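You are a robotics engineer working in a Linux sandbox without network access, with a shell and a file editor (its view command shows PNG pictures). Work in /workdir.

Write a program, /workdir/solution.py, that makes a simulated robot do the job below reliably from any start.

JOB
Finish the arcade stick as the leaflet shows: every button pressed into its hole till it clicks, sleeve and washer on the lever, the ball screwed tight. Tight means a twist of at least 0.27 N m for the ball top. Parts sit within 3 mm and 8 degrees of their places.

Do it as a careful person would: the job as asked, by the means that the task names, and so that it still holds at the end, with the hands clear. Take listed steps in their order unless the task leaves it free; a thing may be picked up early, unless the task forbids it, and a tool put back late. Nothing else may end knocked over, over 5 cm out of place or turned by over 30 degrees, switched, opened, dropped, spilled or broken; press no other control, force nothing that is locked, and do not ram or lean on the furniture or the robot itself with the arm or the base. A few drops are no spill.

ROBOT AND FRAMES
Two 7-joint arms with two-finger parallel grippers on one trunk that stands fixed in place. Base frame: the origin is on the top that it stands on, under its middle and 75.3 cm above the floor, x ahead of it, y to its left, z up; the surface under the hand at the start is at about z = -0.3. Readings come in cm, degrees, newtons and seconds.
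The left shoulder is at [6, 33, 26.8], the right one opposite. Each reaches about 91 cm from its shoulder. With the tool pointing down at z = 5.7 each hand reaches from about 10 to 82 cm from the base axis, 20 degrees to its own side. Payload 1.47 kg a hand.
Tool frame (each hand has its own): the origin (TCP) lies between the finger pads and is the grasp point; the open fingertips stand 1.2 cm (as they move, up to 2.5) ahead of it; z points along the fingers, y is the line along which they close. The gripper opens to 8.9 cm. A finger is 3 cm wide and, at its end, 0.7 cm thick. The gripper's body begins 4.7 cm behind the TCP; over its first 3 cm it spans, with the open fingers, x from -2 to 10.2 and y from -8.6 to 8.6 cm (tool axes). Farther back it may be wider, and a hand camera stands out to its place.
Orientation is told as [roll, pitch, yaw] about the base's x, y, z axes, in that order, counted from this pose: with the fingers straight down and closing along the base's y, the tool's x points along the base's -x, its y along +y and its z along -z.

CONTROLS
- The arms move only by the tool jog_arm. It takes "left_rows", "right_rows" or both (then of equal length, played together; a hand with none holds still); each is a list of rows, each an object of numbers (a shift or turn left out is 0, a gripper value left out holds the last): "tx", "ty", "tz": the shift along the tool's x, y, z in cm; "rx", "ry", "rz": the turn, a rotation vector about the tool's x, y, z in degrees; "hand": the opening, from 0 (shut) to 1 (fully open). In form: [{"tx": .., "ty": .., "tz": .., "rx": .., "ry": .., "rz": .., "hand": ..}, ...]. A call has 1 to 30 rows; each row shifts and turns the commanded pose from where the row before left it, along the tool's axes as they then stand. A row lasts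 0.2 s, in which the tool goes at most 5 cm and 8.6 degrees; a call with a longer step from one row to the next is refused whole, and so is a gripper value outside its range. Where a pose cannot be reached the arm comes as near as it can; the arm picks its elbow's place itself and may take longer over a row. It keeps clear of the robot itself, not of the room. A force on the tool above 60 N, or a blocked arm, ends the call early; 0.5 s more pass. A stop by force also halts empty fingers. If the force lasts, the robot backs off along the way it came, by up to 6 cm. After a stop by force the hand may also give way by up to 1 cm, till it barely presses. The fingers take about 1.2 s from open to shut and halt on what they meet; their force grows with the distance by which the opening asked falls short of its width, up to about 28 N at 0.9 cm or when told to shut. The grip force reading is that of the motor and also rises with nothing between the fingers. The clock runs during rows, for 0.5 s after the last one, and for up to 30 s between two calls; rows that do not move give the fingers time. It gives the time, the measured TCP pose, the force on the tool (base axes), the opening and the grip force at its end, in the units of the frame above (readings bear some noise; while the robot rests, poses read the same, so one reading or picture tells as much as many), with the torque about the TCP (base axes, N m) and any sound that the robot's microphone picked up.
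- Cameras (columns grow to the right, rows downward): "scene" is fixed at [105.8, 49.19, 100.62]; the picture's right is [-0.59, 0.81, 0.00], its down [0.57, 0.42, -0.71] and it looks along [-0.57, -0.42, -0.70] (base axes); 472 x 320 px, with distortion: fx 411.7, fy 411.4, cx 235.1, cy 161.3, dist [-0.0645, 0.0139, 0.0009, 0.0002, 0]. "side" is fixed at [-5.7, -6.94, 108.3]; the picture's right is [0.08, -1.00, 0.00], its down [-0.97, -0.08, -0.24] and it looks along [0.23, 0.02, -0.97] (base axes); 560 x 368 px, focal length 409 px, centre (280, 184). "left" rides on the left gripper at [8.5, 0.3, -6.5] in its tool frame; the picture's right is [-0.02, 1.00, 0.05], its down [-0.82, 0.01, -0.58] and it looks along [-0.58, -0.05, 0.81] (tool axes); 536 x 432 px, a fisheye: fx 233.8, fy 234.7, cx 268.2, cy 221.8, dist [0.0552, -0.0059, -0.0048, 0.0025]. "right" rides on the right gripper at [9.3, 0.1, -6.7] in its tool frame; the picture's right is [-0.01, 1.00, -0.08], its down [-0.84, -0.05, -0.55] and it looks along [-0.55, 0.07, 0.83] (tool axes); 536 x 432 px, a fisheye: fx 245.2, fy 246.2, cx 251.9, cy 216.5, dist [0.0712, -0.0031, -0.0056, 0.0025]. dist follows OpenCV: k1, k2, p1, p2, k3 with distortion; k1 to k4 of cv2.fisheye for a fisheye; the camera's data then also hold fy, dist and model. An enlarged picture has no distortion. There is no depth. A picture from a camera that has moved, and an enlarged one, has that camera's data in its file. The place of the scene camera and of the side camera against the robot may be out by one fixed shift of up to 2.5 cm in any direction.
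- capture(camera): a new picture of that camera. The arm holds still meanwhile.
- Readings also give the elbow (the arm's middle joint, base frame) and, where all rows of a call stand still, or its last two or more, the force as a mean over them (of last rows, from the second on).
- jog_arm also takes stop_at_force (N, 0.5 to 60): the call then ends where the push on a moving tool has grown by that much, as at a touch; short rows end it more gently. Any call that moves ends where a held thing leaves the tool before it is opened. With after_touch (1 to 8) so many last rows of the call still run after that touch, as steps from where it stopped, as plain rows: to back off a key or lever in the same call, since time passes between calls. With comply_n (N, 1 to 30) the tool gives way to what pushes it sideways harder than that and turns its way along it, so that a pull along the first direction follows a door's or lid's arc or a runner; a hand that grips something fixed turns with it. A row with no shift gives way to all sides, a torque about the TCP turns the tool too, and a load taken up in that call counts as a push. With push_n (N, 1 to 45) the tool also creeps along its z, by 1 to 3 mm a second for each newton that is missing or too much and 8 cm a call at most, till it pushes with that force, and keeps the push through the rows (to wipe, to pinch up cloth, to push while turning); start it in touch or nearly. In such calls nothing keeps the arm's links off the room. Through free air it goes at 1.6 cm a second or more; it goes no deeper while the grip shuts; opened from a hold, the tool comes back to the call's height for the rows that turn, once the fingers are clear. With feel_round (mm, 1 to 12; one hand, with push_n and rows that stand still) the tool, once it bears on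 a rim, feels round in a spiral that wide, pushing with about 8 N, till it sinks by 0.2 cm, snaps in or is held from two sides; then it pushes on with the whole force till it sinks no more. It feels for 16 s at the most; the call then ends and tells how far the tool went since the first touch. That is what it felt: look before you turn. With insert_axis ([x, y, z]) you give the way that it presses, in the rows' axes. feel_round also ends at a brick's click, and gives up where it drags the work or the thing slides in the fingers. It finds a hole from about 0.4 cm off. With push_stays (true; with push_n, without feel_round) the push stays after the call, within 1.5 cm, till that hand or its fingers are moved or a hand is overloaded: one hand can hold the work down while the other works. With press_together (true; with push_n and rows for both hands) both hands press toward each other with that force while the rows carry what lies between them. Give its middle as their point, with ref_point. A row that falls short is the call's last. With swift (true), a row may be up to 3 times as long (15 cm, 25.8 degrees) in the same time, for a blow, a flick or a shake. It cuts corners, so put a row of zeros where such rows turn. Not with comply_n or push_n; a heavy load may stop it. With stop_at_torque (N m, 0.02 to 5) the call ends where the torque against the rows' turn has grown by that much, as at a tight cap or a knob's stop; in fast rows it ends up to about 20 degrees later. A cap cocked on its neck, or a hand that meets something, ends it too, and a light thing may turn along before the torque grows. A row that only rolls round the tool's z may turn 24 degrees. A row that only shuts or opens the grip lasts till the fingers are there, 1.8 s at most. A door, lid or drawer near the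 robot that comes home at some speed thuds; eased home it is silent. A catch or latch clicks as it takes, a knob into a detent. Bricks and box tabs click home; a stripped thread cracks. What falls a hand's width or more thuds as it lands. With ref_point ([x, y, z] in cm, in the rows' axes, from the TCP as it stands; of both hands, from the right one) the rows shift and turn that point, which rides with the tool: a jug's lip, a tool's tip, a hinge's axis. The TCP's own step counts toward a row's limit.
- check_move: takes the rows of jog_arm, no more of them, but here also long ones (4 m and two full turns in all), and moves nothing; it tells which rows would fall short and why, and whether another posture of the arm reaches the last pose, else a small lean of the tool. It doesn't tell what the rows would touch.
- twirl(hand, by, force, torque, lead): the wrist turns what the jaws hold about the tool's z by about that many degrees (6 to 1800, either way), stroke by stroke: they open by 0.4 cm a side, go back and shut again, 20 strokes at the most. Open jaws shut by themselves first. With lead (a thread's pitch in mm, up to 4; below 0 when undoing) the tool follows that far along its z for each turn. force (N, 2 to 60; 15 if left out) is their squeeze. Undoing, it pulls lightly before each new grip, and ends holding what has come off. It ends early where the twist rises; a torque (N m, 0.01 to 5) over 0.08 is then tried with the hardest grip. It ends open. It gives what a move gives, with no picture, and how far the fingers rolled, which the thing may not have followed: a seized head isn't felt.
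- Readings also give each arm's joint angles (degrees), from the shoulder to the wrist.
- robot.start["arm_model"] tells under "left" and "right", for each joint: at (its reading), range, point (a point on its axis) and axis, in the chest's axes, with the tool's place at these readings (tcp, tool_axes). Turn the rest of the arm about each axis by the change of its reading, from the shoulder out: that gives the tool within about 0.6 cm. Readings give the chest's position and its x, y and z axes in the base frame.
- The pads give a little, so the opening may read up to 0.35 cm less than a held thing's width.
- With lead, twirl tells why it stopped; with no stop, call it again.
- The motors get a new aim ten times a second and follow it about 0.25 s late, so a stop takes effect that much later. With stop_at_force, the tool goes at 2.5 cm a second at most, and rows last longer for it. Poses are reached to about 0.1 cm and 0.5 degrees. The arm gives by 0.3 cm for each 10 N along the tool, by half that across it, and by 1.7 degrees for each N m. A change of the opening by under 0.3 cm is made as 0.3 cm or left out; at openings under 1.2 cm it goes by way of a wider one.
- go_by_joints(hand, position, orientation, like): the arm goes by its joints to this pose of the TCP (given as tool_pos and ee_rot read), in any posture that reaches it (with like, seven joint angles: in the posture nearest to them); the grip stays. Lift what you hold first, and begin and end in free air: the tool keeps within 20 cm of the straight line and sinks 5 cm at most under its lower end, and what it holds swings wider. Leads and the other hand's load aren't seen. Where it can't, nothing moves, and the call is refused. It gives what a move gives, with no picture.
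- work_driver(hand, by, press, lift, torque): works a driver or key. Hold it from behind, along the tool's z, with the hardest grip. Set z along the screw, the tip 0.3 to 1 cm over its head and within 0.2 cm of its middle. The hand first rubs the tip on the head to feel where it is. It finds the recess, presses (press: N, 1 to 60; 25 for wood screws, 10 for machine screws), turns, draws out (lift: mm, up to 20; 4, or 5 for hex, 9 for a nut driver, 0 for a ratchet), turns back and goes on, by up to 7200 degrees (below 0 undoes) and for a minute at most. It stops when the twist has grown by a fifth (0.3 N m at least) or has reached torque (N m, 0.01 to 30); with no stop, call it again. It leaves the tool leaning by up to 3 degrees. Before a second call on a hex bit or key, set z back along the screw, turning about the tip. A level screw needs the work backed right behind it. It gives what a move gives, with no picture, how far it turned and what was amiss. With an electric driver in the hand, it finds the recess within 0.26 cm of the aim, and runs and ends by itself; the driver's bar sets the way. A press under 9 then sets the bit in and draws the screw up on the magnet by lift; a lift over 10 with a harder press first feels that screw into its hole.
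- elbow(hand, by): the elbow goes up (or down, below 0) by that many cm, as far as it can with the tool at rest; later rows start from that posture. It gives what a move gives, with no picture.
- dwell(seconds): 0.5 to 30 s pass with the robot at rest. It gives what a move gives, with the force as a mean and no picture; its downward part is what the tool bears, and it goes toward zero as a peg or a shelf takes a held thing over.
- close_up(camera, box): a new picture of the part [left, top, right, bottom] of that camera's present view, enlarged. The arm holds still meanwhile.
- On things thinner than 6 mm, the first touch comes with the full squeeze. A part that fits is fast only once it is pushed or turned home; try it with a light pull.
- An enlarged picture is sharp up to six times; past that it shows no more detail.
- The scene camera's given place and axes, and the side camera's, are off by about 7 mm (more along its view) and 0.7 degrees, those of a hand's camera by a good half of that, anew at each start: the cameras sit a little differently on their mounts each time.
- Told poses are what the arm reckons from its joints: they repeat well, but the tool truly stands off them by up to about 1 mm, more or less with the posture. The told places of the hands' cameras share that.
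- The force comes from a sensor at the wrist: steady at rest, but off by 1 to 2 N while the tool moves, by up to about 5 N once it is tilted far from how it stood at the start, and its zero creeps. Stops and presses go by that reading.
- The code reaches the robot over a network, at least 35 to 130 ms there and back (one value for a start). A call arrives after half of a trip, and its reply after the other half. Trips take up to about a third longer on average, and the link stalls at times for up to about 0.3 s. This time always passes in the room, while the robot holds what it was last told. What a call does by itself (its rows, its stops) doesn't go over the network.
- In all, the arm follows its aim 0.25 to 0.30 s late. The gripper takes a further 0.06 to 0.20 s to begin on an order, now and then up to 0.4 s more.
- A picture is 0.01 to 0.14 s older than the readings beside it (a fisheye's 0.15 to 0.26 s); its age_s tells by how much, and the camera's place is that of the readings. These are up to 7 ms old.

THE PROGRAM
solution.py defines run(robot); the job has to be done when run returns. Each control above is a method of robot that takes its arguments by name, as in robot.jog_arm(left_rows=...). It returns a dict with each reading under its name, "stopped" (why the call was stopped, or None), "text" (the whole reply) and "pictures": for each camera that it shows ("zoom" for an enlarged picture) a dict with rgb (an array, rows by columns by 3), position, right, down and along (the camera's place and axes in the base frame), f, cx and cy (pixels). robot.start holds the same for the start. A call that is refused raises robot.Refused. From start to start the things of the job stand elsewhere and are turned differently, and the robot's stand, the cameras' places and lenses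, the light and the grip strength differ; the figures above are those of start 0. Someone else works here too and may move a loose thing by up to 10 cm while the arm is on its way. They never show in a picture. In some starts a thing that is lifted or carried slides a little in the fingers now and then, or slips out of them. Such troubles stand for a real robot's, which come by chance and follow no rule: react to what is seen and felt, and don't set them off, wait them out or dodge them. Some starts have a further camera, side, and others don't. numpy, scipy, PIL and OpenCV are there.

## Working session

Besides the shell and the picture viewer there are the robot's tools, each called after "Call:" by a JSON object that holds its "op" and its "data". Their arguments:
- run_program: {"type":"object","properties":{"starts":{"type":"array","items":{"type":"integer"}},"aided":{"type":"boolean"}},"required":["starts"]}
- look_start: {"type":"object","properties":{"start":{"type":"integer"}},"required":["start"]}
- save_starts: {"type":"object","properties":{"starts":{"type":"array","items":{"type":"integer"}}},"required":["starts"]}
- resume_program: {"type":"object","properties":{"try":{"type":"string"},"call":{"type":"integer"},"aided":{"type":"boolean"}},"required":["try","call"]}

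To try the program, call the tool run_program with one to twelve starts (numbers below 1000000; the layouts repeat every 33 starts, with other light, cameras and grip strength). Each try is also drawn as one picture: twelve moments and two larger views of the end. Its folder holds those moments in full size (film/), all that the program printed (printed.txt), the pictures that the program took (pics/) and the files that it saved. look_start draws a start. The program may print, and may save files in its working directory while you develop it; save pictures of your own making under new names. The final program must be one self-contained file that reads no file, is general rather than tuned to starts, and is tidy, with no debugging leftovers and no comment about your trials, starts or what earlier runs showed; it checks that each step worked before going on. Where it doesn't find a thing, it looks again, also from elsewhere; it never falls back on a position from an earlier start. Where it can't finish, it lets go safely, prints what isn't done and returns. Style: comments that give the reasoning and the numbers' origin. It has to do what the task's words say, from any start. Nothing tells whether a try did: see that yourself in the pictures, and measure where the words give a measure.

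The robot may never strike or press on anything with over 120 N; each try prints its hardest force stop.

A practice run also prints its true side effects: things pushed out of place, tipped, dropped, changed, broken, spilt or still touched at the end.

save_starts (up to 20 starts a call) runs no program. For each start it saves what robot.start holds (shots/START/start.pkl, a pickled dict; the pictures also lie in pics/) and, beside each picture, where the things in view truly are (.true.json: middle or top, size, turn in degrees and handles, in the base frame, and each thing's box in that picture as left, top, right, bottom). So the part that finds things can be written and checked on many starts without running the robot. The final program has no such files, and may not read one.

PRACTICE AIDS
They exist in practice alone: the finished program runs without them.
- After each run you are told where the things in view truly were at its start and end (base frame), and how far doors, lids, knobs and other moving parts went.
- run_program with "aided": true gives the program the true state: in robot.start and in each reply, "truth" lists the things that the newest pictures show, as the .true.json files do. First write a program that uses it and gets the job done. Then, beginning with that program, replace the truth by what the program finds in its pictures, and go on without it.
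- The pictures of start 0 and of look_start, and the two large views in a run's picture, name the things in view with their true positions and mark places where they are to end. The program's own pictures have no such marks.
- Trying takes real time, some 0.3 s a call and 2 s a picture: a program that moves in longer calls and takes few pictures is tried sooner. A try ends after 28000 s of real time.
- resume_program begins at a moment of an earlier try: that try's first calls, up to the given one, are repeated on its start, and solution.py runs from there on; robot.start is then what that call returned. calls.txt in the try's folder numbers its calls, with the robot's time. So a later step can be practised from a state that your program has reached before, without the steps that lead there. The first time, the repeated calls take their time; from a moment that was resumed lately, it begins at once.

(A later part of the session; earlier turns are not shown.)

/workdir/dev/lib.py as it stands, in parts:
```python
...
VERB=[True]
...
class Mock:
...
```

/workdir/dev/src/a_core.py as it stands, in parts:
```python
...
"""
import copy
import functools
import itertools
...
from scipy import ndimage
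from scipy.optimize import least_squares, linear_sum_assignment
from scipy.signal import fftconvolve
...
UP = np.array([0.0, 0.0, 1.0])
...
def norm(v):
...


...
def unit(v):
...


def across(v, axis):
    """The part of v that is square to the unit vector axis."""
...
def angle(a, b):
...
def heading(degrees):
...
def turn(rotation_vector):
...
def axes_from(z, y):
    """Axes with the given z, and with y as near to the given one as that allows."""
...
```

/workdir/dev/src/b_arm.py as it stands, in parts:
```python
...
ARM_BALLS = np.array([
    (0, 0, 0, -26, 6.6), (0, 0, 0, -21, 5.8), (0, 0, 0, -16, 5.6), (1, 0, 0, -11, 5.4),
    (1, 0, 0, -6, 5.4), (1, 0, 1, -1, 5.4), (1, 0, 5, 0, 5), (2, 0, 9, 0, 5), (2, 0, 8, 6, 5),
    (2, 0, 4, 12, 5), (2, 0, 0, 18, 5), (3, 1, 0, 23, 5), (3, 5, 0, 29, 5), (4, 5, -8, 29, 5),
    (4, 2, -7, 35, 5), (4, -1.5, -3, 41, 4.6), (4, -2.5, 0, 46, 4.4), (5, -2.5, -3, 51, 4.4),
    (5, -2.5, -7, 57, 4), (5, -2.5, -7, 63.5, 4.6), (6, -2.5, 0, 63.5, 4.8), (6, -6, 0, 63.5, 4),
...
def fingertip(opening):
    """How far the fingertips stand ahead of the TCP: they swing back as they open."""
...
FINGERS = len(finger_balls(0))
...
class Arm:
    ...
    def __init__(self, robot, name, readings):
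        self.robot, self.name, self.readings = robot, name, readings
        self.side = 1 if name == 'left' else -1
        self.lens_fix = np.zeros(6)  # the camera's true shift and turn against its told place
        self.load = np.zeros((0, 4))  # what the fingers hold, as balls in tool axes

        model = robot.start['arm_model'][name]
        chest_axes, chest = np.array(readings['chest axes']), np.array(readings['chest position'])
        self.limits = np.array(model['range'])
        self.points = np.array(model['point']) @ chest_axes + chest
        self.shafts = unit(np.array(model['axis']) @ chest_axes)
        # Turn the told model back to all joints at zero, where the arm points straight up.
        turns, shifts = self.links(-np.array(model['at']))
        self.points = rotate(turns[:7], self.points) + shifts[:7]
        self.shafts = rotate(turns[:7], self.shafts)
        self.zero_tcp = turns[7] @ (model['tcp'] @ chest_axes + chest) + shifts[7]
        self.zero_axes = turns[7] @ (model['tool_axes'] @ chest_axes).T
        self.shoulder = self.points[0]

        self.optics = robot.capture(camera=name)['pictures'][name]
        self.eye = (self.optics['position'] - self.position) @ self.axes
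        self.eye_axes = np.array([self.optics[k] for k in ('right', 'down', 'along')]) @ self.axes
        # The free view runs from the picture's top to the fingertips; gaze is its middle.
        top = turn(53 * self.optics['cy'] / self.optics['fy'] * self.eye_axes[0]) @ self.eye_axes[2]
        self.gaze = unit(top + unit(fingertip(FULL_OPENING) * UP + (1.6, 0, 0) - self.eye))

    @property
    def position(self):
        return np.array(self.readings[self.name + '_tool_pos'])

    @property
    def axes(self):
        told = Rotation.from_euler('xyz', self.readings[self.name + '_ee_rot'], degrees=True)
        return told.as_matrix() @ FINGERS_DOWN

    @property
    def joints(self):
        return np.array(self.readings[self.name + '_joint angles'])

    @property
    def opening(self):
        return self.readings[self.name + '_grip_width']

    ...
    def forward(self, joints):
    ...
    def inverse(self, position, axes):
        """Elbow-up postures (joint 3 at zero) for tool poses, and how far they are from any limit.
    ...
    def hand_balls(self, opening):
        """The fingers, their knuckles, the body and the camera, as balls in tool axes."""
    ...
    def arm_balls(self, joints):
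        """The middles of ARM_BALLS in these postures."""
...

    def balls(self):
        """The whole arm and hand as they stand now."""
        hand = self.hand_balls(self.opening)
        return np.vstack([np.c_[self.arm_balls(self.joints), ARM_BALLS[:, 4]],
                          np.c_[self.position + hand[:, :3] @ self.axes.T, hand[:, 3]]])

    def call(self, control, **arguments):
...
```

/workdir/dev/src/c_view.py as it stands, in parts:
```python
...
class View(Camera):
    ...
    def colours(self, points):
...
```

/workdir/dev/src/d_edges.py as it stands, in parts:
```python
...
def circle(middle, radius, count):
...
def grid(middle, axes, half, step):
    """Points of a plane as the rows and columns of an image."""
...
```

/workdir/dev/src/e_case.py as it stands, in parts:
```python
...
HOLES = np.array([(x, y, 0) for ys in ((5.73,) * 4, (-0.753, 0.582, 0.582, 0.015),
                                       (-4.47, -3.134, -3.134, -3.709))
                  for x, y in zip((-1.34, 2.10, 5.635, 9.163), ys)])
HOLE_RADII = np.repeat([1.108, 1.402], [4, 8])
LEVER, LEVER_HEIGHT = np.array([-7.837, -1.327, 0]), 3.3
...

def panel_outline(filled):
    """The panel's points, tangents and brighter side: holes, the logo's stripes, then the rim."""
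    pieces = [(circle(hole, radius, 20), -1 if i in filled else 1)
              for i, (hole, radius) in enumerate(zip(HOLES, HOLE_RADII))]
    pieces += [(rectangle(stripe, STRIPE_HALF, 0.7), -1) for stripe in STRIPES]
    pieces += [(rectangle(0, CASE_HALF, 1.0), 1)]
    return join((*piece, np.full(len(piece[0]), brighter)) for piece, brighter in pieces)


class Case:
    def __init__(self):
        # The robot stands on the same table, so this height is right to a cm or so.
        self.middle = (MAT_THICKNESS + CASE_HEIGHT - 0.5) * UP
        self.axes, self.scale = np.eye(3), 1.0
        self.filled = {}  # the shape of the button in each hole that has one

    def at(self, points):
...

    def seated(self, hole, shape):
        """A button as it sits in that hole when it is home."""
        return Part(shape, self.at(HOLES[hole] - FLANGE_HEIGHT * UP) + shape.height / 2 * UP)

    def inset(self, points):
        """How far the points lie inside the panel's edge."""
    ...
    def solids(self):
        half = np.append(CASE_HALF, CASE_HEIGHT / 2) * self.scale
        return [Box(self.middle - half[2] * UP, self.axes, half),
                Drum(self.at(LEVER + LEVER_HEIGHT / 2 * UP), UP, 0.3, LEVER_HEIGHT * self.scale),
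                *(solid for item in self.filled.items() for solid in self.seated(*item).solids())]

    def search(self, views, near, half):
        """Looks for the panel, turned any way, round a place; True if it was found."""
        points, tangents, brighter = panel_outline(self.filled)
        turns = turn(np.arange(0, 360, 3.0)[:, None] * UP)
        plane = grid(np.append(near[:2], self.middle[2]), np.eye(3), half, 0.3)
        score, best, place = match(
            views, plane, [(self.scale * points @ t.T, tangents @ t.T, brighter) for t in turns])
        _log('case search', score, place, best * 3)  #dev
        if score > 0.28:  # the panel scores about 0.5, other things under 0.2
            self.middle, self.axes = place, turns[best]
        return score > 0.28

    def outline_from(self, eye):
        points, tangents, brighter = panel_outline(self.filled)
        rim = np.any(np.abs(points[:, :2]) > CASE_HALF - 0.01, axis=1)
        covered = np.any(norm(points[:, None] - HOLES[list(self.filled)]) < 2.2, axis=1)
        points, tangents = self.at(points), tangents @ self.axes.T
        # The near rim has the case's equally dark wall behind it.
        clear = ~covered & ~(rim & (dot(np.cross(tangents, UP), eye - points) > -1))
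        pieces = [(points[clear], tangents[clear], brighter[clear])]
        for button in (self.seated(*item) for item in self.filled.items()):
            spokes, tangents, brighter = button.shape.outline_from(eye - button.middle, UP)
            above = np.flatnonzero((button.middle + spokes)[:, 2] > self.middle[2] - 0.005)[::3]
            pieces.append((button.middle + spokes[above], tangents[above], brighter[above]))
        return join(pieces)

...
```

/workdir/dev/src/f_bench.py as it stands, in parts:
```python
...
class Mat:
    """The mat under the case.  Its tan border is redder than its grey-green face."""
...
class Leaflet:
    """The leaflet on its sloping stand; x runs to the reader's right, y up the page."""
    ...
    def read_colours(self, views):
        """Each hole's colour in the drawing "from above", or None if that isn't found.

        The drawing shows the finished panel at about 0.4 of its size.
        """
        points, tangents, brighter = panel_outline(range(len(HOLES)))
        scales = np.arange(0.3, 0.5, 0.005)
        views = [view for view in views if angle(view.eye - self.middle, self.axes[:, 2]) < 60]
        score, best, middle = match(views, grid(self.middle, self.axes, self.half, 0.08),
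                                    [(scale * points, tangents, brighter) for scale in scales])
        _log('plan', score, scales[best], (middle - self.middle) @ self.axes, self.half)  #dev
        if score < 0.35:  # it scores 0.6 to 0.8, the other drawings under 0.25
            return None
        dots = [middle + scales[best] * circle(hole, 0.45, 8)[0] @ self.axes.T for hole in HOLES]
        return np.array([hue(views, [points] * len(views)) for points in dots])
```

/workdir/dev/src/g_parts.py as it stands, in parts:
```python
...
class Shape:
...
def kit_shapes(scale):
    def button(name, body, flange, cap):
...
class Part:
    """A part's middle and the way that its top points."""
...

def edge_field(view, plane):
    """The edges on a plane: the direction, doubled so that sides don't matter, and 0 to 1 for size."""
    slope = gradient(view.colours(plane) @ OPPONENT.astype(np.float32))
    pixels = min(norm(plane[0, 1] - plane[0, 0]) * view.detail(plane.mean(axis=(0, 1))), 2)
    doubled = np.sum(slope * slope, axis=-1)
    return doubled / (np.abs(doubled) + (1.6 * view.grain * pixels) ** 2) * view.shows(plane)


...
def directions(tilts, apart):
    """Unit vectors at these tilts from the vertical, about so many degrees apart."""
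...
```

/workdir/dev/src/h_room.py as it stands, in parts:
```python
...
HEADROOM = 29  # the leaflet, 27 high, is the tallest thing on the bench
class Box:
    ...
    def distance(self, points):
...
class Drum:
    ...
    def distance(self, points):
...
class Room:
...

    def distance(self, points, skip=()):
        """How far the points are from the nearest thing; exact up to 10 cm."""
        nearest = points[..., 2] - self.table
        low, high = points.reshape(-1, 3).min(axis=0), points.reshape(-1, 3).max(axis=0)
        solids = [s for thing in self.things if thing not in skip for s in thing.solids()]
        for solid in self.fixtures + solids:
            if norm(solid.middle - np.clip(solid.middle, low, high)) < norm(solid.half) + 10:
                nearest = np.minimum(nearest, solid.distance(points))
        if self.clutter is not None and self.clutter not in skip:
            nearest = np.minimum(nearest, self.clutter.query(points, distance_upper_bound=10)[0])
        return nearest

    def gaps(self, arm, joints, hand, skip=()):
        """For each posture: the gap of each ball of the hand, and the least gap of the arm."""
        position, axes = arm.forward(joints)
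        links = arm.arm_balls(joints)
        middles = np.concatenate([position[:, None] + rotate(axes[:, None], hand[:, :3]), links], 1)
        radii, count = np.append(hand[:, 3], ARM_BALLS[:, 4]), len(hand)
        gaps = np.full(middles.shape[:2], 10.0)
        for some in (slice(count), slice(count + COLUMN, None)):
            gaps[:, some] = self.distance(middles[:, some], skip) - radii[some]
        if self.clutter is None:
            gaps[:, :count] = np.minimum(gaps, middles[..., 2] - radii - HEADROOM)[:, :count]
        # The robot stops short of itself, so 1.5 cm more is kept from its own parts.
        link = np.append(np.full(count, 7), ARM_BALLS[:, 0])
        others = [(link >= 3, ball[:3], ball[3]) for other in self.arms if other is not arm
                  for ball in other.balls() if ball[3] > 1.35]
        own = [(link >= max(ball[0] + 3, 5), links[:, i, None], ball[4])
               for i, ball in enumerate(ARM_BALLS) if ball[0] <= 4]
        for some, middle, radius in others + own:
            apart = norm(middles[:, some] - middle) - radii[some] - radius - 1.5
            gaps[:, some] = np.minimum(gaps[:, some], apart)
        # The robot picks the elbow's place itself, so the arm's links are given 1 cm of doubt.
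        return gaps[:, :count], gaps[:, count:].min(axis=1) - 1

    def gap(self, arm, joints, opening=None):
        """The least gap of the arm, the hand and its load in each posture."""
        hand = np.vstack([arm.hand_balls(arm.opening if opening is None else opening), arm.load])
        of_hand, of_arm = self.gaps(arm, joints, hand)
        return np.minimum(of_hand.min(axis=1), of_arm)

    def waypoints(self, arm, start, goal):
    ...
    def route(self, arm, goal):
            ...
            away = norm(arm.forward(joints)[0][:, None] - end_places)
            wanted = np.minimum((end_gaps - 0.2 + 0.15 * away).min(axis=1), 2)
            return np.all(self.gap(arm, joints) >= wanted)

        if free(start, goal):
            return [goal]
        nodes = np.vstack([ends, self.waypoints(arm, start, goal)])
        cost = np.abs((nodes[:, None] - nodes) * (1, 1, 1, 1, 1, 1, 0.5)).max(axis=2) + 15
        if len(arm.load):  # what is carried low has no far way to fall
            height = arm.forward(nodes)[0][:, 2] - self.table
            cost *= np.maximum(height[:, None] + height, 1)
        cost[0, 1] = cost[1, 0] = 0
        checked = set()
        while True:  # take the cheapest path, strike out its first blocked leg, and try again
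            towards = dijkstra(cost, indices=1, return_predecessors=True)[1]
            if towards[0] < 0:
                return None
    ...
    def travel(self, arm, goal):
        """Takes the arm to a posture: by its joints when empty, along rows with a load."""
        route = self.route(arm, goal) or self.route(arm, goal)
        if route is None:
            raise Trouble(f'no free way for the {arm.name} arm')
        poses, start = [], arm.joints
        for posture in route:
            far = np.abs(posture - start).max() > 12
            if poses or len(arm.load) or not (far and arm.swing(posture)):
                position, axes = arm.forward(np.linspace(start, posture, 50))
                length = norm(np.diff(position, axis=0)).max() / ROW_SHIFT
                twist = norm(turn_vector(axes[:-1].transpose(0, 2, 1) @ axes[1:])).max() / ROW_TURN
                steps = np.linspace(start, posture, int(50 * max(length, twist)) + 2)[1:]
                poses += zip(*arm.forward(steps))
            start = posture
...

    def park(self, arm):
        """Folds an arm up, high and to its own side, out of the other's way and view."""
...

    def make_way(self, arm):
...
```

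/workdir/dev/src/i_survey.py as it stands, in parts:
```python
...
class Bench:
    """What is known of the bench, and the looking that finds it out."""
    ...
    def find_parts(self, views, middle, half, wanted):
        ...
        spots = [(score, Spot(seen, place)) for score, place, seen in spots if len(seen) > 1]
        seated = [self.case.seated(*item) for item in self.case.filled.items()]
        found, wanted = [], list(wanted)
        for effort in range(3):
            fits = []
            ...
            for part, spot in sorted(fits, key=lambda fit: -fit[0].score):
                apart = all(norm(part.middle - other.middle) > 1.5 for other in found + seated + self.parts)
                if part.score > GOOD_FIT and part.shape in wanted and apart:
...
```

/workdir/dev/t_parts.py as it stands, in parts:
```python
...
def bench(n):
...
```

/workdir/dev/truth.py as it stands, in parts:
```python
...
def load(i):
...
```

View /workdir/dev/m.png

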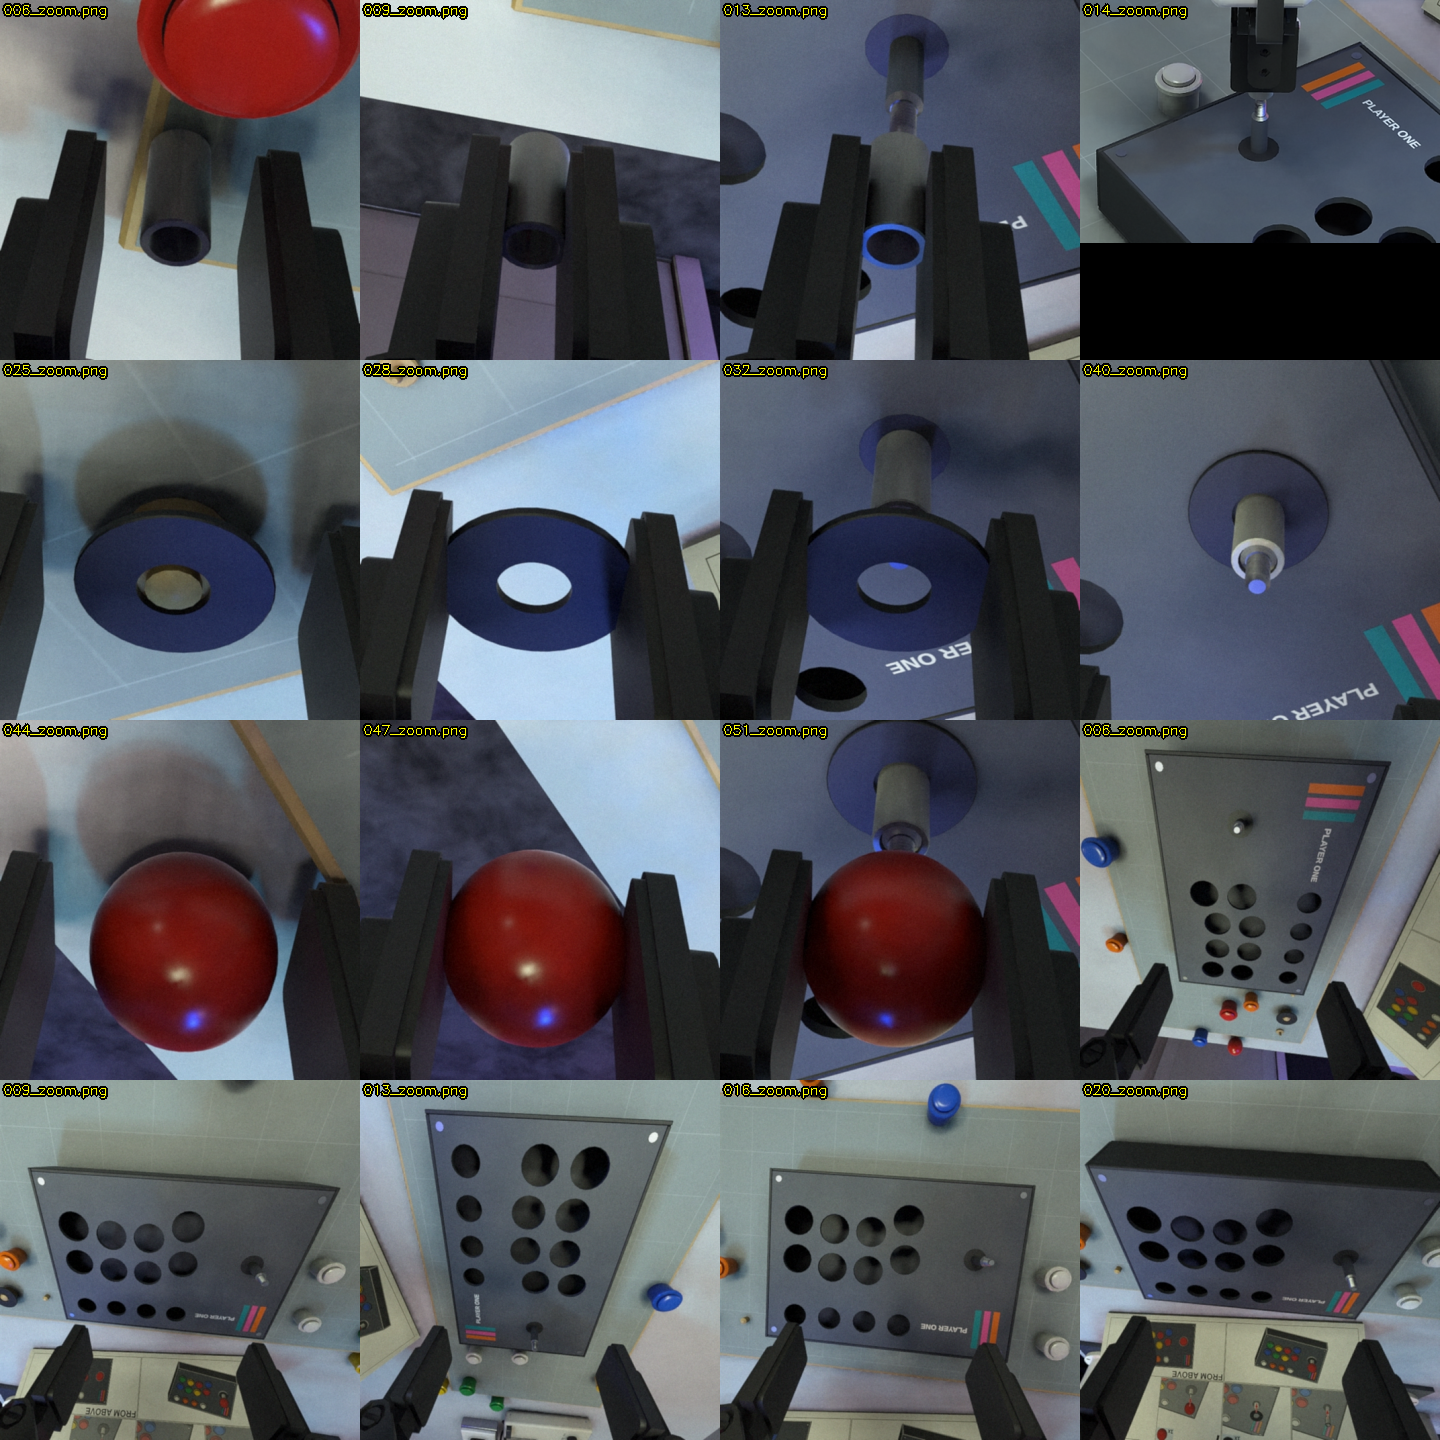

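```bash
cd /workdir/dev && cat > src/j_plan.py <<'E'
# ------------------------------------------------------------------------------------ grips
# A hold is a part's pose in the tool's frame.  The fingers close square to the part's axis, so
# holds differ only in the lean about the closing line and in where on the pads the part lies.

HOVER = 5.0  # the hand comes down and leaves by this much, which clears the lever's top
# How far behind the fingertips a part's waist may lie, best first.  A deep hold is the safer, but
# the fingertips have to stay over the table, and over the buttons next to a hole.
DEPTHS = {'button': (0.8, 0.45), 'sleeve': (0.4, 0.0), 'washer': (0.55, 0.3), 'ball': (0.9, 0.55)}

Aim = collections.namedtuple('Aim', 'cost arm hold target position axes way joints opening')
Aim.__doc__ = """A pose of the tool that has a hold at a target.  joints are those HOVER back along way."""


def lean_cost(degrees):
    return (degrees / 20) ** 2


def holds(shape):
    """All holds of a shape, each with a cost for lying off the best place on the pads."""
    for lean in np.arange(-180, 180, 7.5):
        axis = turn([0, lean, 0]) @ -UP
        for (rank, depth), aside in itertools.product(enumerate(DEPTHS[shape.kind]), (0, 0.7, -0.7)):
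            waist = np.array([aside, 0, fingertip(2 * shape.radius) - depth])
            if depth > 0 or abs(axis[2]) > 0.6:  # level with the tips, half of it must reach inside
                yield rank + 2 * abs(aside), Part(shape, waist - shape.waist * axis, axis)


class Planner:
    """Chooses the arm, the hold and the tool's poses that take a part where it has to go."""

    def __init__(self, bench):
        self.bench, self.room = bench, bench.room

    def aims(self, arm, hold, target, moving):
        """The free poses of the tool, round the target's axis, that have the hold there."""
        spins = heading(np.arange(0, 360, 10.0)) @ axes_from(target.axis, UP + 1e-6 * heading(0)).T
        axes = axes_from(target.axis, spins) @ axes_from(hold.axis, heading(90)).T
        position, way = target.middle - axes @ hold.middle, unit(across(UP, axes[..., 1]))
        lean = angle(axes[..., 2], -UP)
        axes, position, way, lean = (a[(lean < 95) & (way[:, 2] > 0.7)] for a in (axes, position, way, lean))
        if not len(axes):
            return []
        joints, slack = arm.inverse(position + np.array([0, 1.5, HOVER])[:, None, None] * way, axes)
        slack = np.where(np.ptp(joints, axis=0).max(axis=1) < 40, slack.min(axis=0), -1)
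        cost, found = lean_cost(lean) + np.maximum(25 - slack, 0) / 8, []
        # The fingers stand 0.6 cm off each side, or half of that where there is no more room.
        left = np.flatnonzero(slack > 6)
        for play, extra in ((1.2, 0), (0.6, 1)):
            if not len(left):
                break
            opening = 2 * hold.shape.radius + play
            of_hand, of_arm = self.room.gaps(arm, joints[:, left].reshape(-1, 7), arm.hand_balls(opening),
                                             (moving, *self.room.arms))
            fingers, body = (gaps.reshape(3, len(left), -1).min(axis=(0, 2))
                             for gaps in (of_hand[:, :FINGERS], np.c_[of_hand[:, FINGERS:], of_arm]))
            tight = extra + 4 * np.maximum(0.6 - fingers, 0) + 1.5 * np.maximum(2.5 - body, 0)
            free = (fingers > 0.12) & (body > 0.4)
            found += [Aim(cost[i] + more, arm, hold, target, position[i], axes[i], way[i], joints[2, i], opening)
                      for i, more in zip(left[free], tight[free])]
            left = left[(fingers < 0.35) & (fingers > -0.2) & (body > 0.1)]
        return found

    def picks(self, arm, hold, part, moving):
        ends = [part, Part(part.shape, part.middle, -part.axis)][:1 + part.shape.two_way]
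        return [aim for end in ends for aim in self.aims(arm, hold, end, moving)]

    def places(self, arm, hold, goal, moving=None):
        """The aims that bring a hold to a goal, which is a seat or a pose to rest in."""
        if isinstance(goal, Part):
            return self.aims(arm, hold, goal, moving)
        for rank, height in enumerate(goal.releases if goal.takes(hold) else ()):
            aims = self.aims(arm, hold, goal.pose(height), moving)
            if aims:  # with the camera over the case, it sees most of the panel
                inward = self.bench.case.middle - goal.pose(0).foot
                return [aim._replace(cost=aim.cost + 1.5 * rank + angle(aim.axes[:, 0], inward) / 70)
                        for aim in aims]
        return []

    @staticmethod
    def nearest(aims):
        """The cheapest aim, counting the way there, or None."""
        return min(aims, key=lambda aim: aim.cost + np.abs(aim.joints - aim.arm.joints).max() / 90, default=None)

    def rests(self, shape, moving, upright):
        """Poses in which a part can be put down, at the freest spots of the mat."""
        mat, case = self.bench.mat, self.bench.case
        spots = grid(np.append(mat.middle[:2], case.foot), mat.axes, mat.half - 4, 1).reshape(-1, 3)
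        free = self.room.distance(spots + 2 * UP, (moving, mat), floor=False)
        reach = np.array([norm(across(spots - arm.shoulder, UP)) for arm in self.room.arms])
        # Each arm works best from 30 to 60 cm out; spots are sought for each, and for both.
        strain = np.maximum(np.abs(reach - 45) - 15, 0) / 3
        merits = np.minimum(free, 8) + np.minimum(mat.inset(spots), 8) / 2 - [strain.max(axis=0), *strain]
        merits[:, free < shape.radius + 1.5] = -np.inf
        tilts = {'button': [84], 'sleeve': [90], 'washer': [0], 'ball': [57]}[shape.kind]
        for merit in [*merits] * 2:
            if np.isfinite(merit.max()):
                spot = spots[merit.argmax()]
                merits[:, norm(spots - spot) < 7] = -np.inf
                for axis in directions([0] if upright else tilts, 45):
                    yield Part(shape, spot + shape.depth(axis) * UP, axis)

    def transfer(self, part, goal, moving, picks):
        """The pick of the cheapest way to take a part to a goal in one hold, or None."""
        tilts = np.array([part.tilt, getattr(goal, 'tilt', 0)])
        best, least = None, np.inf
        bounds = [(cost + lean_cost(np.abs(180 - hold.tilt - tilts)).sum(), cost, hold)
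                  for cost, hold in self.holds(part.shape) if np.abs(180 - hold.tilt - tilts).max() < 95]
        for bound, cost, hold in sorted(bounds, key=lambda item: item[0]):
            if bound > least - 1.5:  # what little is left to gain isn't worth the search
                break
            for arm in self.room.arms:
                ends = picks(arm, hold) and self.places(arm, hold, goal, moving)
                for pick in ends and picks(arm, hold):
                    total = cost + pick.cost + np.abs(pick.joints - arm.joints).max() / 180
                    total += min(end.cost + np.abs(end.joints - pick.joints).max() / 120 for end in ends)
                    if total < least:
                        best, least = pick, total
        return best

    holds = staticmethod(functools.cache(lambda shape: list(holds(shape))))

    def plan(self, part, seat, moving, stops=2):
        """The first pick on a part's way to its seat, and where that takes it; or None.

        A part that lies badly, or out of reach of the arms that reach the seat, is put down on the
        way: upright if that can be done, else first on its side.
        """
        picks = functools.cache(lambda arm, hold: self.picks(arm, hold, part, moving))
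        pick = self.transfer(part, seat, moving, picks)
        if pick:
            return pick, seat
        for more in range(stops):
            for rest in self.rests(part.shape, moving, upright=not more):
                pick = self.transfer(part, rest, moving, picks)
                if pick and self.plan(rest, seat, moving, more):
                    return pick, rest
        return None
E
python3 - <<'E'
import re
def sub(f,a,b,n=1):
    s=open(f).read(); assert s.count(a)>=1,(f,a); open(f,'w').write(s.replace(a,b) if n==0 else s.replace(a,b,n))
sub('src/a_core.py','import copy\n','import collections\nimport copy\n')
sub('src/a_core.py','least_squares, ','')
# parked posture
sub('src/b_arm.py',"""        self.shoulder = self.points[0]
""","""        self.shoulder = self.points[0]
        # Parked, it is folded up high and to its own side, out of the other arm's way and view.
        out = heading(65.0 * self.side)
        self.parked = self.inverse(self.shoulder * (1, 1, 0) + 30 * out + (HEADROOM + 13) * UP,
                                   axes_from(-UP, np.cross(out, UP)))[0]
""")
sub('src/b_arm.py','''    def balls(self):
        """The whole arm and hand as they stand now."""
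        hand = self.hand_balls(self.opening)
        return np.vstack([np.c_[self.arm_balls(self.joints), ARM_BALLS[:, 4]],
                          np.c_[self.position + hand[:, :3] @ self.axes.T, hand[:, 3]]])
''','''    def balls(self, parked=False):
        """The whole arm and hand, as they stand now or when parked."""
        hand, joints = self.hand_balls(self.opening), self.parked if parked else self.joints
        position, axes = self.forward(joints) if parked else (self.position, self.axes)
        return np.vstack([np.c_[self.arm_balls(joints), ARM_BALLS[:, 4]],
                          np.c_[position + hand[:, :3] @ axes.T, hand[:, 3]]])
''')
sub('src/b_arm.py',"        self.load = np.zeros((0, 4))  # what the fingers hold, as balls in tool axes\n","        self.hold = None  # the part in the fingers, posed in the tool's frame\n")
sub('src/h_room.py','''    def distance(self, points, skip=()):
        """How far the points are from the nearest thing; exact up to 10 cm."""
        nearest = points[..., 2] - self.table
''','''    def distance(self, points, skip=(), floor=True):
        """How far the points are from the nearest thing; exact up to 10 cm."""
        nearest = points[..., 2] - self.table if floor else np.full(points.shape[:-1], 10.0)
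''')
sub('src/h_room.py',"if self.clutter is not None and self.clutter not in skip:","if self.clutter is not None:")
sub('src/h_room.py',"for ball in other.balls() if","for ball in other.balls(other in skip) if")
sub('src/h_room.py','''        """For each posture: the gap of each ball of the hand, and the least gap of the arm."""
''','''        """For each posture: the gap of each ball of the hand, and the least gap of the arm.

        Things in skip are left out, and an arm in it counts as parked.
        """
''')
sub('src/h_room.py','''    def gap(self, arm, joints, opening=None):
        """The least gap of the arm, the hand and its load in each posture."""
        hand = np.vstack([arm.hand_balls(arm.opening if opening is None else opening), arm.load])
        of_hand, of_arm = self.gaps(arm, joints, hand)
        return np.minimum(of_hand.min(axis=1), of_arm)
''','''    def gap(self, arm, joints):
        """The least gap of the arm, the hand and its load in each posture of a way."""
        hand = arm.hand_balls(arm.opening)
        if arm.hold:
            shape = arm.hold.shape
            hand = np.vstack([hand, [*arm.hold.middle, np.hypot(shape.radii, shape.heights).max()]])
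        of_hand, of_arm = self.gaps(arm, joints, hand)
        # Someone may have moved a part, so the table counts as 2.5 cm higher everywhere.
        position, axes = arm.forward(joints)
        over = position[:, 2:] + axes[:, 2] @ hand[:, :3].T - hand[:, 3] - self.table - 2.5
        return np.minimum(np.minimum(of_hand, over).min(axis=1), of_arm)
''')
sub('src/h_room.py',"if len(arm.load):  #","if arm.hold:  #")
sub('src/h_room.py',"poses or len(arm.load) or","poses or arm.hold or")
s=open('src/h_room.py').read(); i=s.index('    def park(self')
open('src/h_room.py','w').write(s[:i]+'''    def make_way(self, arm=None):
        """Parks the arms, all but the given one."""
        for other in self.arms:
            if other is not arm and norm(other.position - other.forward(other.parked)[0]) > 2:
                self.travel(other, other.parked)
''')
# seats
sub('src/e_case.py',"        self.filled = {}  # the shape of the button in each hole that has one\n","        self.filled = []  # the seats that have their parts\n")
sub('src/e_case.py','''    def seated(self, hole, shape):
        """A button as it sits in that hole when it is home."""
        return Part(shape, self.at(HOLES[hole] - FLANGE_HEIGHT * UP) + shape.height / 2 * UP)
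''','''    @property
    def fitted(self):
        return [seat.pose(seat.home) for seat in self.filled]

    @property
    def covered(self):
        """For each hole, whether it has its button."""
        return [any(np.all(seat.place == hole) for seat in self.filled) for hole in HOLES]
''')
sub('src/e_case.py','''def panel_outline(filled):''','''def panel_outline(covered):''')
sub('src/e_case.py','''    pieces = [(circle(hole, radius, 20), -1 if i in filled else 1)
              for i, (hole, radius) in enumerate(zip(HOLES, HOLE_RADII))]''','''    pieces = [(circle(hole, radius, 20), -1 if has_button else 1)
              for hole, radius, has_button in zip(HOLES, HOLE_RADII, covered)]''')
sub('src/e_case.py','panel_outline(self.filled)','panel_outline(self.covered)',0)
sub('src/e_case.py','HOLES[list(self.filled)]','HOLES[self.covered]')
sub('src/e_case.py',"*(solid for item in self.filled.items() for solid in self.seated(*item).solids())]","*(solid for part in self.fitted for solid in part.solids())]")
sub('src/e_case.py','''        for button in (self.seated(*item) for item in self.filled.items()):
            spokes, tangents, brighter = button.shape.outline_from(eye - button.middle, UP)
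            above = np.flatnonzero((button.middle + spokes)[:, 2] > self.middle[2] - 0.005)[::3]
            pieces.append((button.middle + spokes[above], tangents[above], brighter[above]))
''','''        for part in self.fitted:
            spokes, tangents, brighter = part.shape.outline_from(eye - part.middle, UP)
            above = np.flatnonzero((part.middle + spokes)[:, 2] > self.middle[2] - 0.005)[::3]
            pieces.append((part.middle + spokes[above], tangents[above], brighter[above]))
''')
open('src/e_case.py','a').write('''

class Seat:
    """Where one part belongs.

    Heights are those of the part's foot over the panel: at mouth it meets the seat, at home it
    ends, and at any of releases, best first, it is in far enough to be let go.
    """
    HEIGHTS = {'button': (0, -FLANGE_HEIGHT, (-0.7, -0.5)),
               'sleeve': (LEVER_HEIGHT, 0, (0.3, 1.2, 2.2)),
               'washer': (LEVER_HEIGHT, 0, (1.0, 1.7)),
               'ball': (LEVER_HEIGHT, 2.27, (2.7,))}

    def __init__(self, name, case, shape, place, colour=None):
        self.name, self.case, self.shape, self.place, self.colour = name, case, shape, place, colour
        self.mouth, self.home, self.releases = self.HEIGHTS[shape.kind]

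    def pose(self, height):
        return Part(self.shape, self.case.at(self.place + height * UP) + self.shape.height / 2 * UP)

    def takes(self, hold):
        """Whether the part can be fitted in this hold.  The ball has to turn about the tool's z."""
        lean = 180 - hold.tilt
        if self.shape.kind == 'ball':
            return lean < 5 and abs(hold.middle[0]) < 0.25
        return lean < 33 or self.shape.kind != 'button'
''')
sub('src/f_bench.py','panel_outline(range(len(HOLES)))','panel_outline([True] * len(HOLES))')
sub('src/i_survey.py',"        seated = [self.case.seated(*item) for item in self.case.filled.items()]\n","")
sub('src/i_survey.py',"found + seated + self.parts","found + self.case.fitted + self.parts")
E
cat > ed.py <<'E'
def sub(f,a,b,n=1):
    f='/workdir/dev/src/'+[x for x in __import__('os').listdir('/workdir/dev/src') if x.startswith(f+'_')][0] if len(f)==1 else f
    s=open(f).read(); assert s.count(a)>=1,(f,a); assert n==0 or s.count(a)==1,('many',f,a); open(f,'w').write(s.replace(a,b))
def cut(f,a,b,new):
    """replace from a up to (not including) b; b=None: to the end"""
    f='/workdir/dev/src/'+[x for x in __import__('os').listdir('/workdir/dev/src') if x.startswith(f+'_')][0] if len(f)==1 else f
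    s=open(f).read(); assert s.count(a)==1,(s.count(a),f,a); i=s.index(a); j=len(s) if b is None else s.index(b,i+1); open(f,'w').write(s[:i]+new+s[j:])
E
cat > t_plan.py <<'E'
from t_parts import *
import lib
def cached(n):
    f=f'/tmp/bench{n}.pkl'
    if not os.path.exists(f):
        VERB[0]=False; s,b,F,Z=bench(n); VERB[0]=True
        pickle.dump(dict(case=(b.case.middle,b.case.axes,b.case.scale),mat=b.mat.__dict__,leaf=b.leaflet.__dict__,col=b.colours,table=b.room.table,cl=b.room.clutter.data,parts=[(p.shape.name,p.middle,p.axis,p.colour) for p in b.parts]),open(f,'wb'))
    d=pickle.load(open(f,'rb')); m=Mock(int(n)%33); b=Bench(m); b.case.middle,b.case.axes,b.case.scale=d['case']; b.mat=Mat.__new__(Mat); b.mat.__dict__=d['mat']; b.leaflet=Leaflet.__new__(Leaflet); b.leaflet.__dict__=d['leaf']
    b.colours=d['col']; b.room.table=d['table']; b.room.clutter=cKDTree(d['cl']); b.shapes=kit_shapes(b.case.scale); b.room.things=[b.mat,b.case,b.leaflet]
    for nm,mi,ax,c in d['parts']:
        p=Part(b.shapes[nm],mi,ax if angle(ax,UP)>7 else UP); p.colour=c; b.room.things.append(p)
    return b
if __name__=='__main__':
  for n in sys.argv[1:]:
    b=cached(n); P=Planner(b); print('start',n)
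    seats=[Seat(str(i),b.case,b.shapes['small button' if i<4 else 'large button'],HOLES[i],b.colours[i]) for i in range(12)]+[Seat(k,b.case,b.shapes[k],LEVER) for k in('sleeve','washer','ball')]
    for s in seats:
        c=[p for p in b.parts if p.shape is s.shape]; p=max(c,key=lambda p:0 if s.colour is None else p.colour@s.colour); t=time.time(); r=P.plan(p,s,p)
        if r is None: print('  ',s.name,'NONE',p.middle,round(p.tilt),'%.1fs'%(time.time()-t))
        else:
            a,g=r; e=P.nearest(P.places(a.arm,a.hold,g,p))
            if g is not s or a.cost+e.cost>5 or time.time()-t>3 or a.hold.tilt<179: print('  ',s.name,p.middle.round(),round(p.tilt),a.arm.name,'lam',round(180-a.hold.tilt),(a.hold.middle+p.shape.waist*a.hold.axis),'cost %.1f %.1f'%(a.cost,e.cost),'lean',round(angle(a.axes[:,2],-UP)),'->','seat' if g is s else (g.middle.round(),round(g.tilt)),'%.1fs'%(time.time()-t))
        b.room.things.remove(p); b.case.filled.append(s)
E
export OMP_NUM_THREADS=1; (python3 t_plan.py 33 38 41 > /tmp/a.txt 2>&1 &  python3 t_plan.py 55 57 61 > /tmp/b.txt 2>&1; wait); cat /tmp/a.txt /tmp/b.txt
```

```text
Traceback (most recent call last):
  File "/workdir/dev/t_plan.py", line 1, in <module>
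    from t_parts import *
  File "/workdir/dev/t_parts.py", line 1, in <module>
    from lib import *
  File "/workdir/dev/lib.py", line 6, in <module>
    exec(module(os.environ.get('EXTRA')))
    ~~~~^^^^^^^^^^^^^^^^^^^^^^^^^^^^^^^^^
  File "/tmp/sol_3480.py", line 636, in <module>
    class Seat:
  File "/tmp/sol_3480.py", line 642, in Seat
    HEIGHTS = {'button': (0, -FLANGE_HEIGHT, (-0.7, -0.5)),
                              ^^^^^^^^^^^^^
NameError: name 'FLANGE_HEIGHT' is not defined. Did you mean: 'CASE_HEIGHT'?
Traceback (most recent call last):
  File "/workdir/dev/t_plan.py", line 1, in <module>
    from t_parts import *
  File "/workdir/dev/t_parts.py", line 1, in <module>
    from lib import *
  File "/workdir/dev/lib.py", line 6, in <module>
    exec(module(os.environ.get('EXTRA')))
    ~~~~^^^^^^^^^^^^^^^^^^^^^^^^^^^^^^^^^
  File "/tmp/sol_3481.py", line 636, in <module>
    class Seat:
  File "/tmp/sol_3481.py", line 642, in Seat
    HEIGHTS = {'button': (0, -FLANGE_HEIGHT, (-0.7, -0.5)),
                              ^^^^^^^^^^^^^
NameError: name 'FLANGE_HEIGHT' is not defined. Did you mean: 'CASE_HEIGHT'?
```

```bash
cd /workdir/dev && python3 - <<'E'
s=open('src/e_case.py').read(); i=s.index('\n\nclass Seat'); open('src/e_case.py','w').write(s[:i]); 
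from ed import *
sub('g','\n\ndef edge_field',s[i:]+'\n\ndef edge_field')
E
export OMP_NUM_THREADS=1; (python3 t_plan.py 33 38 41 > /tmp/a.txt 2>&1 &  python3 t_plan.py 55 57 61 > /tmp/b.txt 2>&1; wait); tail -n 40 /tmp/a.txt /tmp/b.txt
```

```text
==> /tmp/a.txt <==
start 33
Traceback (most recent call last):
  File "/workdir/dev/t_plan.py", line 18, in <module>
    c=[p for p in b.parts if p.shape is s.shape]; p=max(c,key=lambda p:0 if s.colour is None else p.colour@s.colour); t=time.time(); r=P.plan(p,s,p)
                                                                                                                                       ~~~~~~^^^^^^^
  File "/tmp/sol_3499.py", line 1523, in plan
    pick = self.transfer(part, seat, moving, picks)
  File "/tmp/sol_3499.py", line 1506, in transfer
    ends = picks(arm, hold) and self.places(arm, hold, goal, moving)
           ~~~~~^^^^^^^^^^^
  File "/tmp/sol_3499.py", line 1522, in <lambda>
    picks = functools.cache(lambda arm, hold: self.picks(arm, hold, part, moving))
                                              ~~~~~~~~~~^^^^^^^^^^^^^^^^^^^^^^^^^
  File "/tmp/sol_3499.py", line 1459, in picks
    return [aim for end in ends for aim in self.aims(arm, hold, end, moving)]
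                                           ~~~~~~~~~^^^^^^^^^^^^^^^^^^^^^^^^
  File "/tmp/sol_3499.py", line 1437, in aims
    joints, slack = arm.inverse(position + np.array([0, 1.5, HOVER])[:, None, None] * way, axes)
                    ~~~~~~~~~~~^^^^^^^^^^^^^^^^^^^^^^^^^^^^^^^^^^^^^^^^^^^^^^^^^^^^^^^^^^^^^^^^^
  File "/tmp/sol_3499.py", line 225, in inverse
    reached = norm(self.forward(joints)[0] - position) < 0.3
                   ~~~~~~~~~~~~^^^^^^^^
  File "/tmp/sol_3499.py", line 190, in forward
    turns, shifts = self.links(joints)
                    ~~~~~~~~~~^^^^^^^^
  File "/tmp/sol_3499.py", line 184, in links
    own = turn(joints[..., i, None] * shaft)
  File "/tmp/sol_3499.py", line 63, in turn
    return Rotation.from_rotvec(rotation_vector, degrees=True).as_matrix()
           ~~~~~~~~~~~~~~~~~~~~^^^^^^^^^^^^^^^^^^^^^^^^^^^^^^^
  File "scipy/spatial/transform/_rotation.pyx", line 1280, in scipy.spatial.transform._rotation.Rotation.from_rotvec
ValueError: Expected `rot_vec` to have shape (3,) or (N, 3), got (3, 36, 3)

==> /tmp/b.txt <==
start 55
Traceback (most recent call last):
  File "/workdir/dev/t_plan.py", line 18, in <module>
    c=[p for p in b.parts if p.shape is s.shape]; p=max(c,key=lambda p:0 if s.colour is None else p.colour@s.colour); t=time.time(); r=P.plan(p,s,p)
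                                                                                                                                       ~~~~~~^^^^^^^
  File "/tmp/sol_3500.py", line 1523, in plan
    pick = self.transfer(part, seat, moving, picks)
  File "/tmp/sol_3500.py", line 1506, in transfer
    ends = picks(arm, hold) and self.places(arm, hold, goal, moving)
           ~~~~~^^^^^^^^^^^
  File "/tmp/sol_3500.py", line 1522, in <lambda>
    picks = functools.cache(lambda arm, hold: self.picks(arm, hold, part, moving))
                                              ~~~~~~~~~~^^^^^^^^^^^^^^^^^^^^^^^^^
  File "/tmp/sol_3500.py", line 1459, in picks
    return [aim for end in ends for aim in self.aims(arm, hold, end, moving)]
                                           ~~~~~~~~~^^^^^^^^^^^^^^^^^^^^^^^^
  File "/tmp/sol_3500.py", line 1437, in aims
    joints, slack = arm.inverse(position + np.array([0, 1.5, HOVER])[:, None, None] * way, axes)
                    ~~~~~~~~~~~^^^^^^^^^^^^^^^^^^^^^^^^^^^^^^^^^^^^^^^^^^^^^^^^^^^^^^^^^^^^^^^^^
  File "/tmp/sol_3500.py", line 225, in inverse
    reached = norm(self.forward(joints)[0] - position) < 0.3
                   ~~~~~~~~~~~~^^^^^^^^
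  File "/tmp/sol_3500.py", line 190, in forward
    turns, shifts = self.links(joints)
                    ~~~~~~~~~~^^^^^^^^
  File "/tmp/sol_3500.py", line 184, in links
    own = turn(joints[..., i, None] * shaft)
  File "/tmp/sol_3500.py", line 63, in turn
    return Rotation.from_rotvec(rotation_vector, degrees=True).as_matrix()
           ~~~~~~~~~~~~~~~~~~~~^^^^^^^^^^^^^^^^^^^^^^^^^^^^^^^
  File "scipy/spatial/transform/_rotation.pyx", line 1280, in scipy.spatial.transform._rotation.Rotation.from_rotvec
ValueError: Expected `rot_vec` to have shape (3,) or (N, 3), got (3, 36, 3)
```

```bash
cd /workdir/dev && python3 - <<'E'
from ed import *
sub('a','''    return Rotation.from_rotvec(rotation_vector, degrees=True).as_matrix()
''','''    flat = Rotation.from_rotvec(np.reshape(rotation_vector, (-1, 3)), degrees=True)
    return flat.as_matrix().reshape(np.shape(rotation_vector) + (3,))
''')
E
export OMP_NUM_THREADS=1; (python3 t_plan.py 33 38 41 > /tmp/a.txt 2>&1 &  python3 t_plan.py 55 57 61 > /tmp/b.txt 2>&1; wait); tail -n 40 /tmp/a.txt /tmp/b.txt
```

```text
==> /tmp/a.txt <==
start 33
   0 [20. 28.  2.] 0 left lam 23 [0. 0. 2.] cost 3.4 2.4 lean 23 -> seat 3.5s
   3 [25. 23.  2.] 0 right lam 8 [0.   0.   1.65] cost 0.1 1.2 lean 8 -> seat 0.3s
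   4 [ 34. -36.   2.] 0 right lam 8 [0.   0.   1.64] cost 0.6 1.1 lean 8 -> seat 0.9s
   8 [47. 36.  1.] 0 left lam 8 [0.   0.   1.64] cost 0.1 1.0 lean 8 -> seat 0.3s
   9 [51. 30.  1.] 0 left lam 8 [0.   0.   1.64] cost 0.2 3.1 lean 8 -> seat 1.7s
   10 [ 13. -22.   1.] 0 left lam 23 [0.   0.   1.99] cost 3.9 4.0 lean 23 -> seat 3.7s
   11 [42. 23.  2.] 0 right lam 8 [0.7  0.   1.64] cost 0.1 1.0 lean 8 -> seat 2.6s
   sleeve [ 23. -35.   2.] 0 left lam 23 [0.   0.   2.45] cost 1.4 2.2 lean 23 -> seat 2.0s
   washer [ 44. -25.   2.] 0 left lam 8 [0.   0.   1.85] cost 0.1 0.7 lean 8 -> seat 0.4s
start 38
   0 [58. 29.  2.] 0 left lam 8 [0. 0. 2.] cost 1.0 0.3 lean 8 -> seat 1.3s
   2 [ 81. -17.   1.] 0 right lam 23 [0. 0. 2.] cost 5.9 4.1 lean 23 -> seat 1.9s
   3 [ 49. -21.   1.] 142 left lam 142 [-0.7  0.   2. ] cost 5.0 11.1 lean 1 -> (array([55., -5.,  2.]), 84) 10.0s
   5 [ 51. -15.   1.] 84 left lam 45 [0.7 0.  2. ] cost 6.7 6.9 lean 40 -> (array([60., -7.,  2.]), 0) 4.2s
   8 [73. -8.  2.] 0 right lam 15 [0. 0. 2.] cost 0.6 2.0 lean 15 -> seat 1.2s
   9 [ 69. -19.   1.] 0 right lam 15 [0. 0. 2.] cost 2.7 3.3 lean 15 -> seat 4.3s
   10 [71. 41.  2.] 0 left lam 8 [0. 0. 2.] cost 0.1 1.4 lean 8 -> seat 1.3s
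   11 [46. 18.  2.] 0 left lam 8 [0. 0. 2.] cost 0.1 1.4 lean 8 -> seat 2.0s
   sleeve [50. 33.  2.] 0 left lam 8 [0.   0.   2.05] cost 0.6 2.0 lean 8 -> seat 1.1s
start 41
   0 [ 55. -14.   2.] 0 left lam 0 [-0.7   0.    1.65] cost 1.3 0.4 lean 0 -> seat 5.1s
   1 [ 31. -35.   2.] 0 left lam 23 [-0.7  0.   2. ] cost 5.0 2.3 lean 23 -> seat 5.9s
   2 [46. 13.  1.] 84 right lam 68 [-0.7  0.   2. ] cost 4.8 14.6 lean 17 -> (array([57., -1.,  2.]), 0) 4.8s
   3 [ 53. -30.   2.] 0 right lam 23 [0. 0. 2.] cost 2.1 6.2 lean 23 -> seat 6.6s
   5 [ 73. -12.   1.] 0 right lam 15 [0.   0.   1.99] cost 1.1 4.2 lean 15 -> seat 4.8s
   6 [ 15. -50.   1.] 23 right lam 15 [0.   0.   1.99] cost 2.3 5.6 lean 22 -> seat 7.0s
   8 [ 29. -50.   2.] 0 right lam 15 [0.   0.   1.99] cost 0.9 3.2 lean 15 -> seat 4.3s
   9 [ 33. -61.   1.] 85 right lam 83 [0.7  0.   1.64] cost 2.7 2.2 lean 10 -> (array([56., -4.,  2.]), 84) 13.0s
   10 [ 46. -50.   2.] 0 right lam 15 [0.   0.   1.99] cost 0.6 5.0 lean 15 -> seat 4.6s
   11 [ 15. -39.   1.] 0 right lam 30 [0.7  0.   1.99] cost 5.5 5.5 lean 30 -> seat 2.6s
   sleeve [ 67. -23.   1.] 0 right lam 8 [0.   0.   2.05] cost 0.1 3.4 lean 8 -> seat 3.0s
   washer [47. -0.  2.] 0 left lam 8 [0.   0.   1.85] cost 0.2 2.9 lean 8 -> seat 1.9s

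==> /tmp/b.txt <==
start 55
   6 [74. 12.  2.] 0 left lam 8 [0.   0.   1.64] cost 0.4 1.1 lean 8 -> seat 0.3s
   8 [72. -7.  2.] 0 right lam 8 [0.   0.   1.64] cost 0.9 1.3 lean 8 -> seat 0.4s
   9 [ 47. -28.   1.] 0 left lam 15 [0.   0.   1.99] cost 0.6 1.3 lean 15 -> seat 2.0s
   10 [ 68. -20.   2.] 0 right lam 15 [0.   0.   1.99] cost 0.6 3.4 lean 15 -> seat 2.5s
   sleeve [52. 40.  2.] 0 left lam 8 [0.   0.   2.05] cost 1.1 2.0 lean 8 -> seat 2.0s
   washer [45. 31.  2.] 0 left lam 8 [0.   0.   1.84] cost 0.1 1.5 lean 8 -> seat 0.7s
   ball [35. 36.  2.] 126 left lam 75 [-0.7   0.    1.87] cost 8.9 0.8 lean 52 -> (array([ 58., -13.,   3.]), 57) 8.1s
start 57
   9 [51. 36.  2.] 0 left lam 8 [0. 0. 2.] cost 0.3 1.5 lean 8 -> seat 1.5s
   10 [66. -6.  1.] 0 right lam 0 [0. 0. 2.] cost 0.0 2.5 lean 0 -> seat 4.9s
   sleeve NONE [33.33  0.12 -0.23] 95 10.7s
   ball [26. 34.  1.] 0 left lam 15 [0.   0.   1.88] cost 4.5 0.6 lean 15 -> (array([ 44., -14.,   2.]), 0) 6.2s
start 61
   0 [53. 35.  2.] 0 left lam 8 [0. 0. 2.] cost 1.3 0.3 lean 8 -> seat 1.3s
   1 [31. 45.  2.] 0 left lam 15 [0. 0. 2.] cost 0.9 1.9 lean 15 -> seat 2.8s
   2 [67.  5.  2.] 0 right lam 8 [0. 0. 2.] cost 0.2 1.7 lean 8 -> seat 1.1s
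   3 [47.  6.  2.] 0 right lam 0 [0.   0.   1.65] cost 1.0 1.0 lean 0 -> seat 3.1s
   5 [19. 53.  1.] 86 left lam 23 [-0.7  0.   2. ] cost 14.3 3.6 lean 64 -> seat 2.4s
   7 [67. -2.  1.] 0 right lam 15 [0. 0. 2.] cost 1.3 1.0 lean 15 -> seat 3.2s
   8 [57.  1.  2.] 0 right lam 8 [0.   0.   1.65] cost 0.1 1.5 lean 8 -> seat 0.4s
   9 [52. -3.  2.] 0 right lam 8 [0. 0. 2.] cost 0.1 2.5 lean 8 -> seat 4.0s
   10 [ 50. -12.   1.] 0 left lam 8 [0. 0. 2.] cost 0.3 3.3 lean 8 -> seat 4.8s
   11 [30. 24.  2.] 0 left lam 8 [0.7  0.   1.65] cost 1.5 1.7 lean 8 -> seat 7.0s
   sleeve [41.  7.  2.] 0 left lam 15 [0.   0.   2.05] cost 1.9 1.6 lean 15 -> seat 3.7s
   washer [24. 40.  2.] 0 left lam 15 [0.  0.  2.1] cost 3.4 1.0 lean 15 -> seat 2.0s
```

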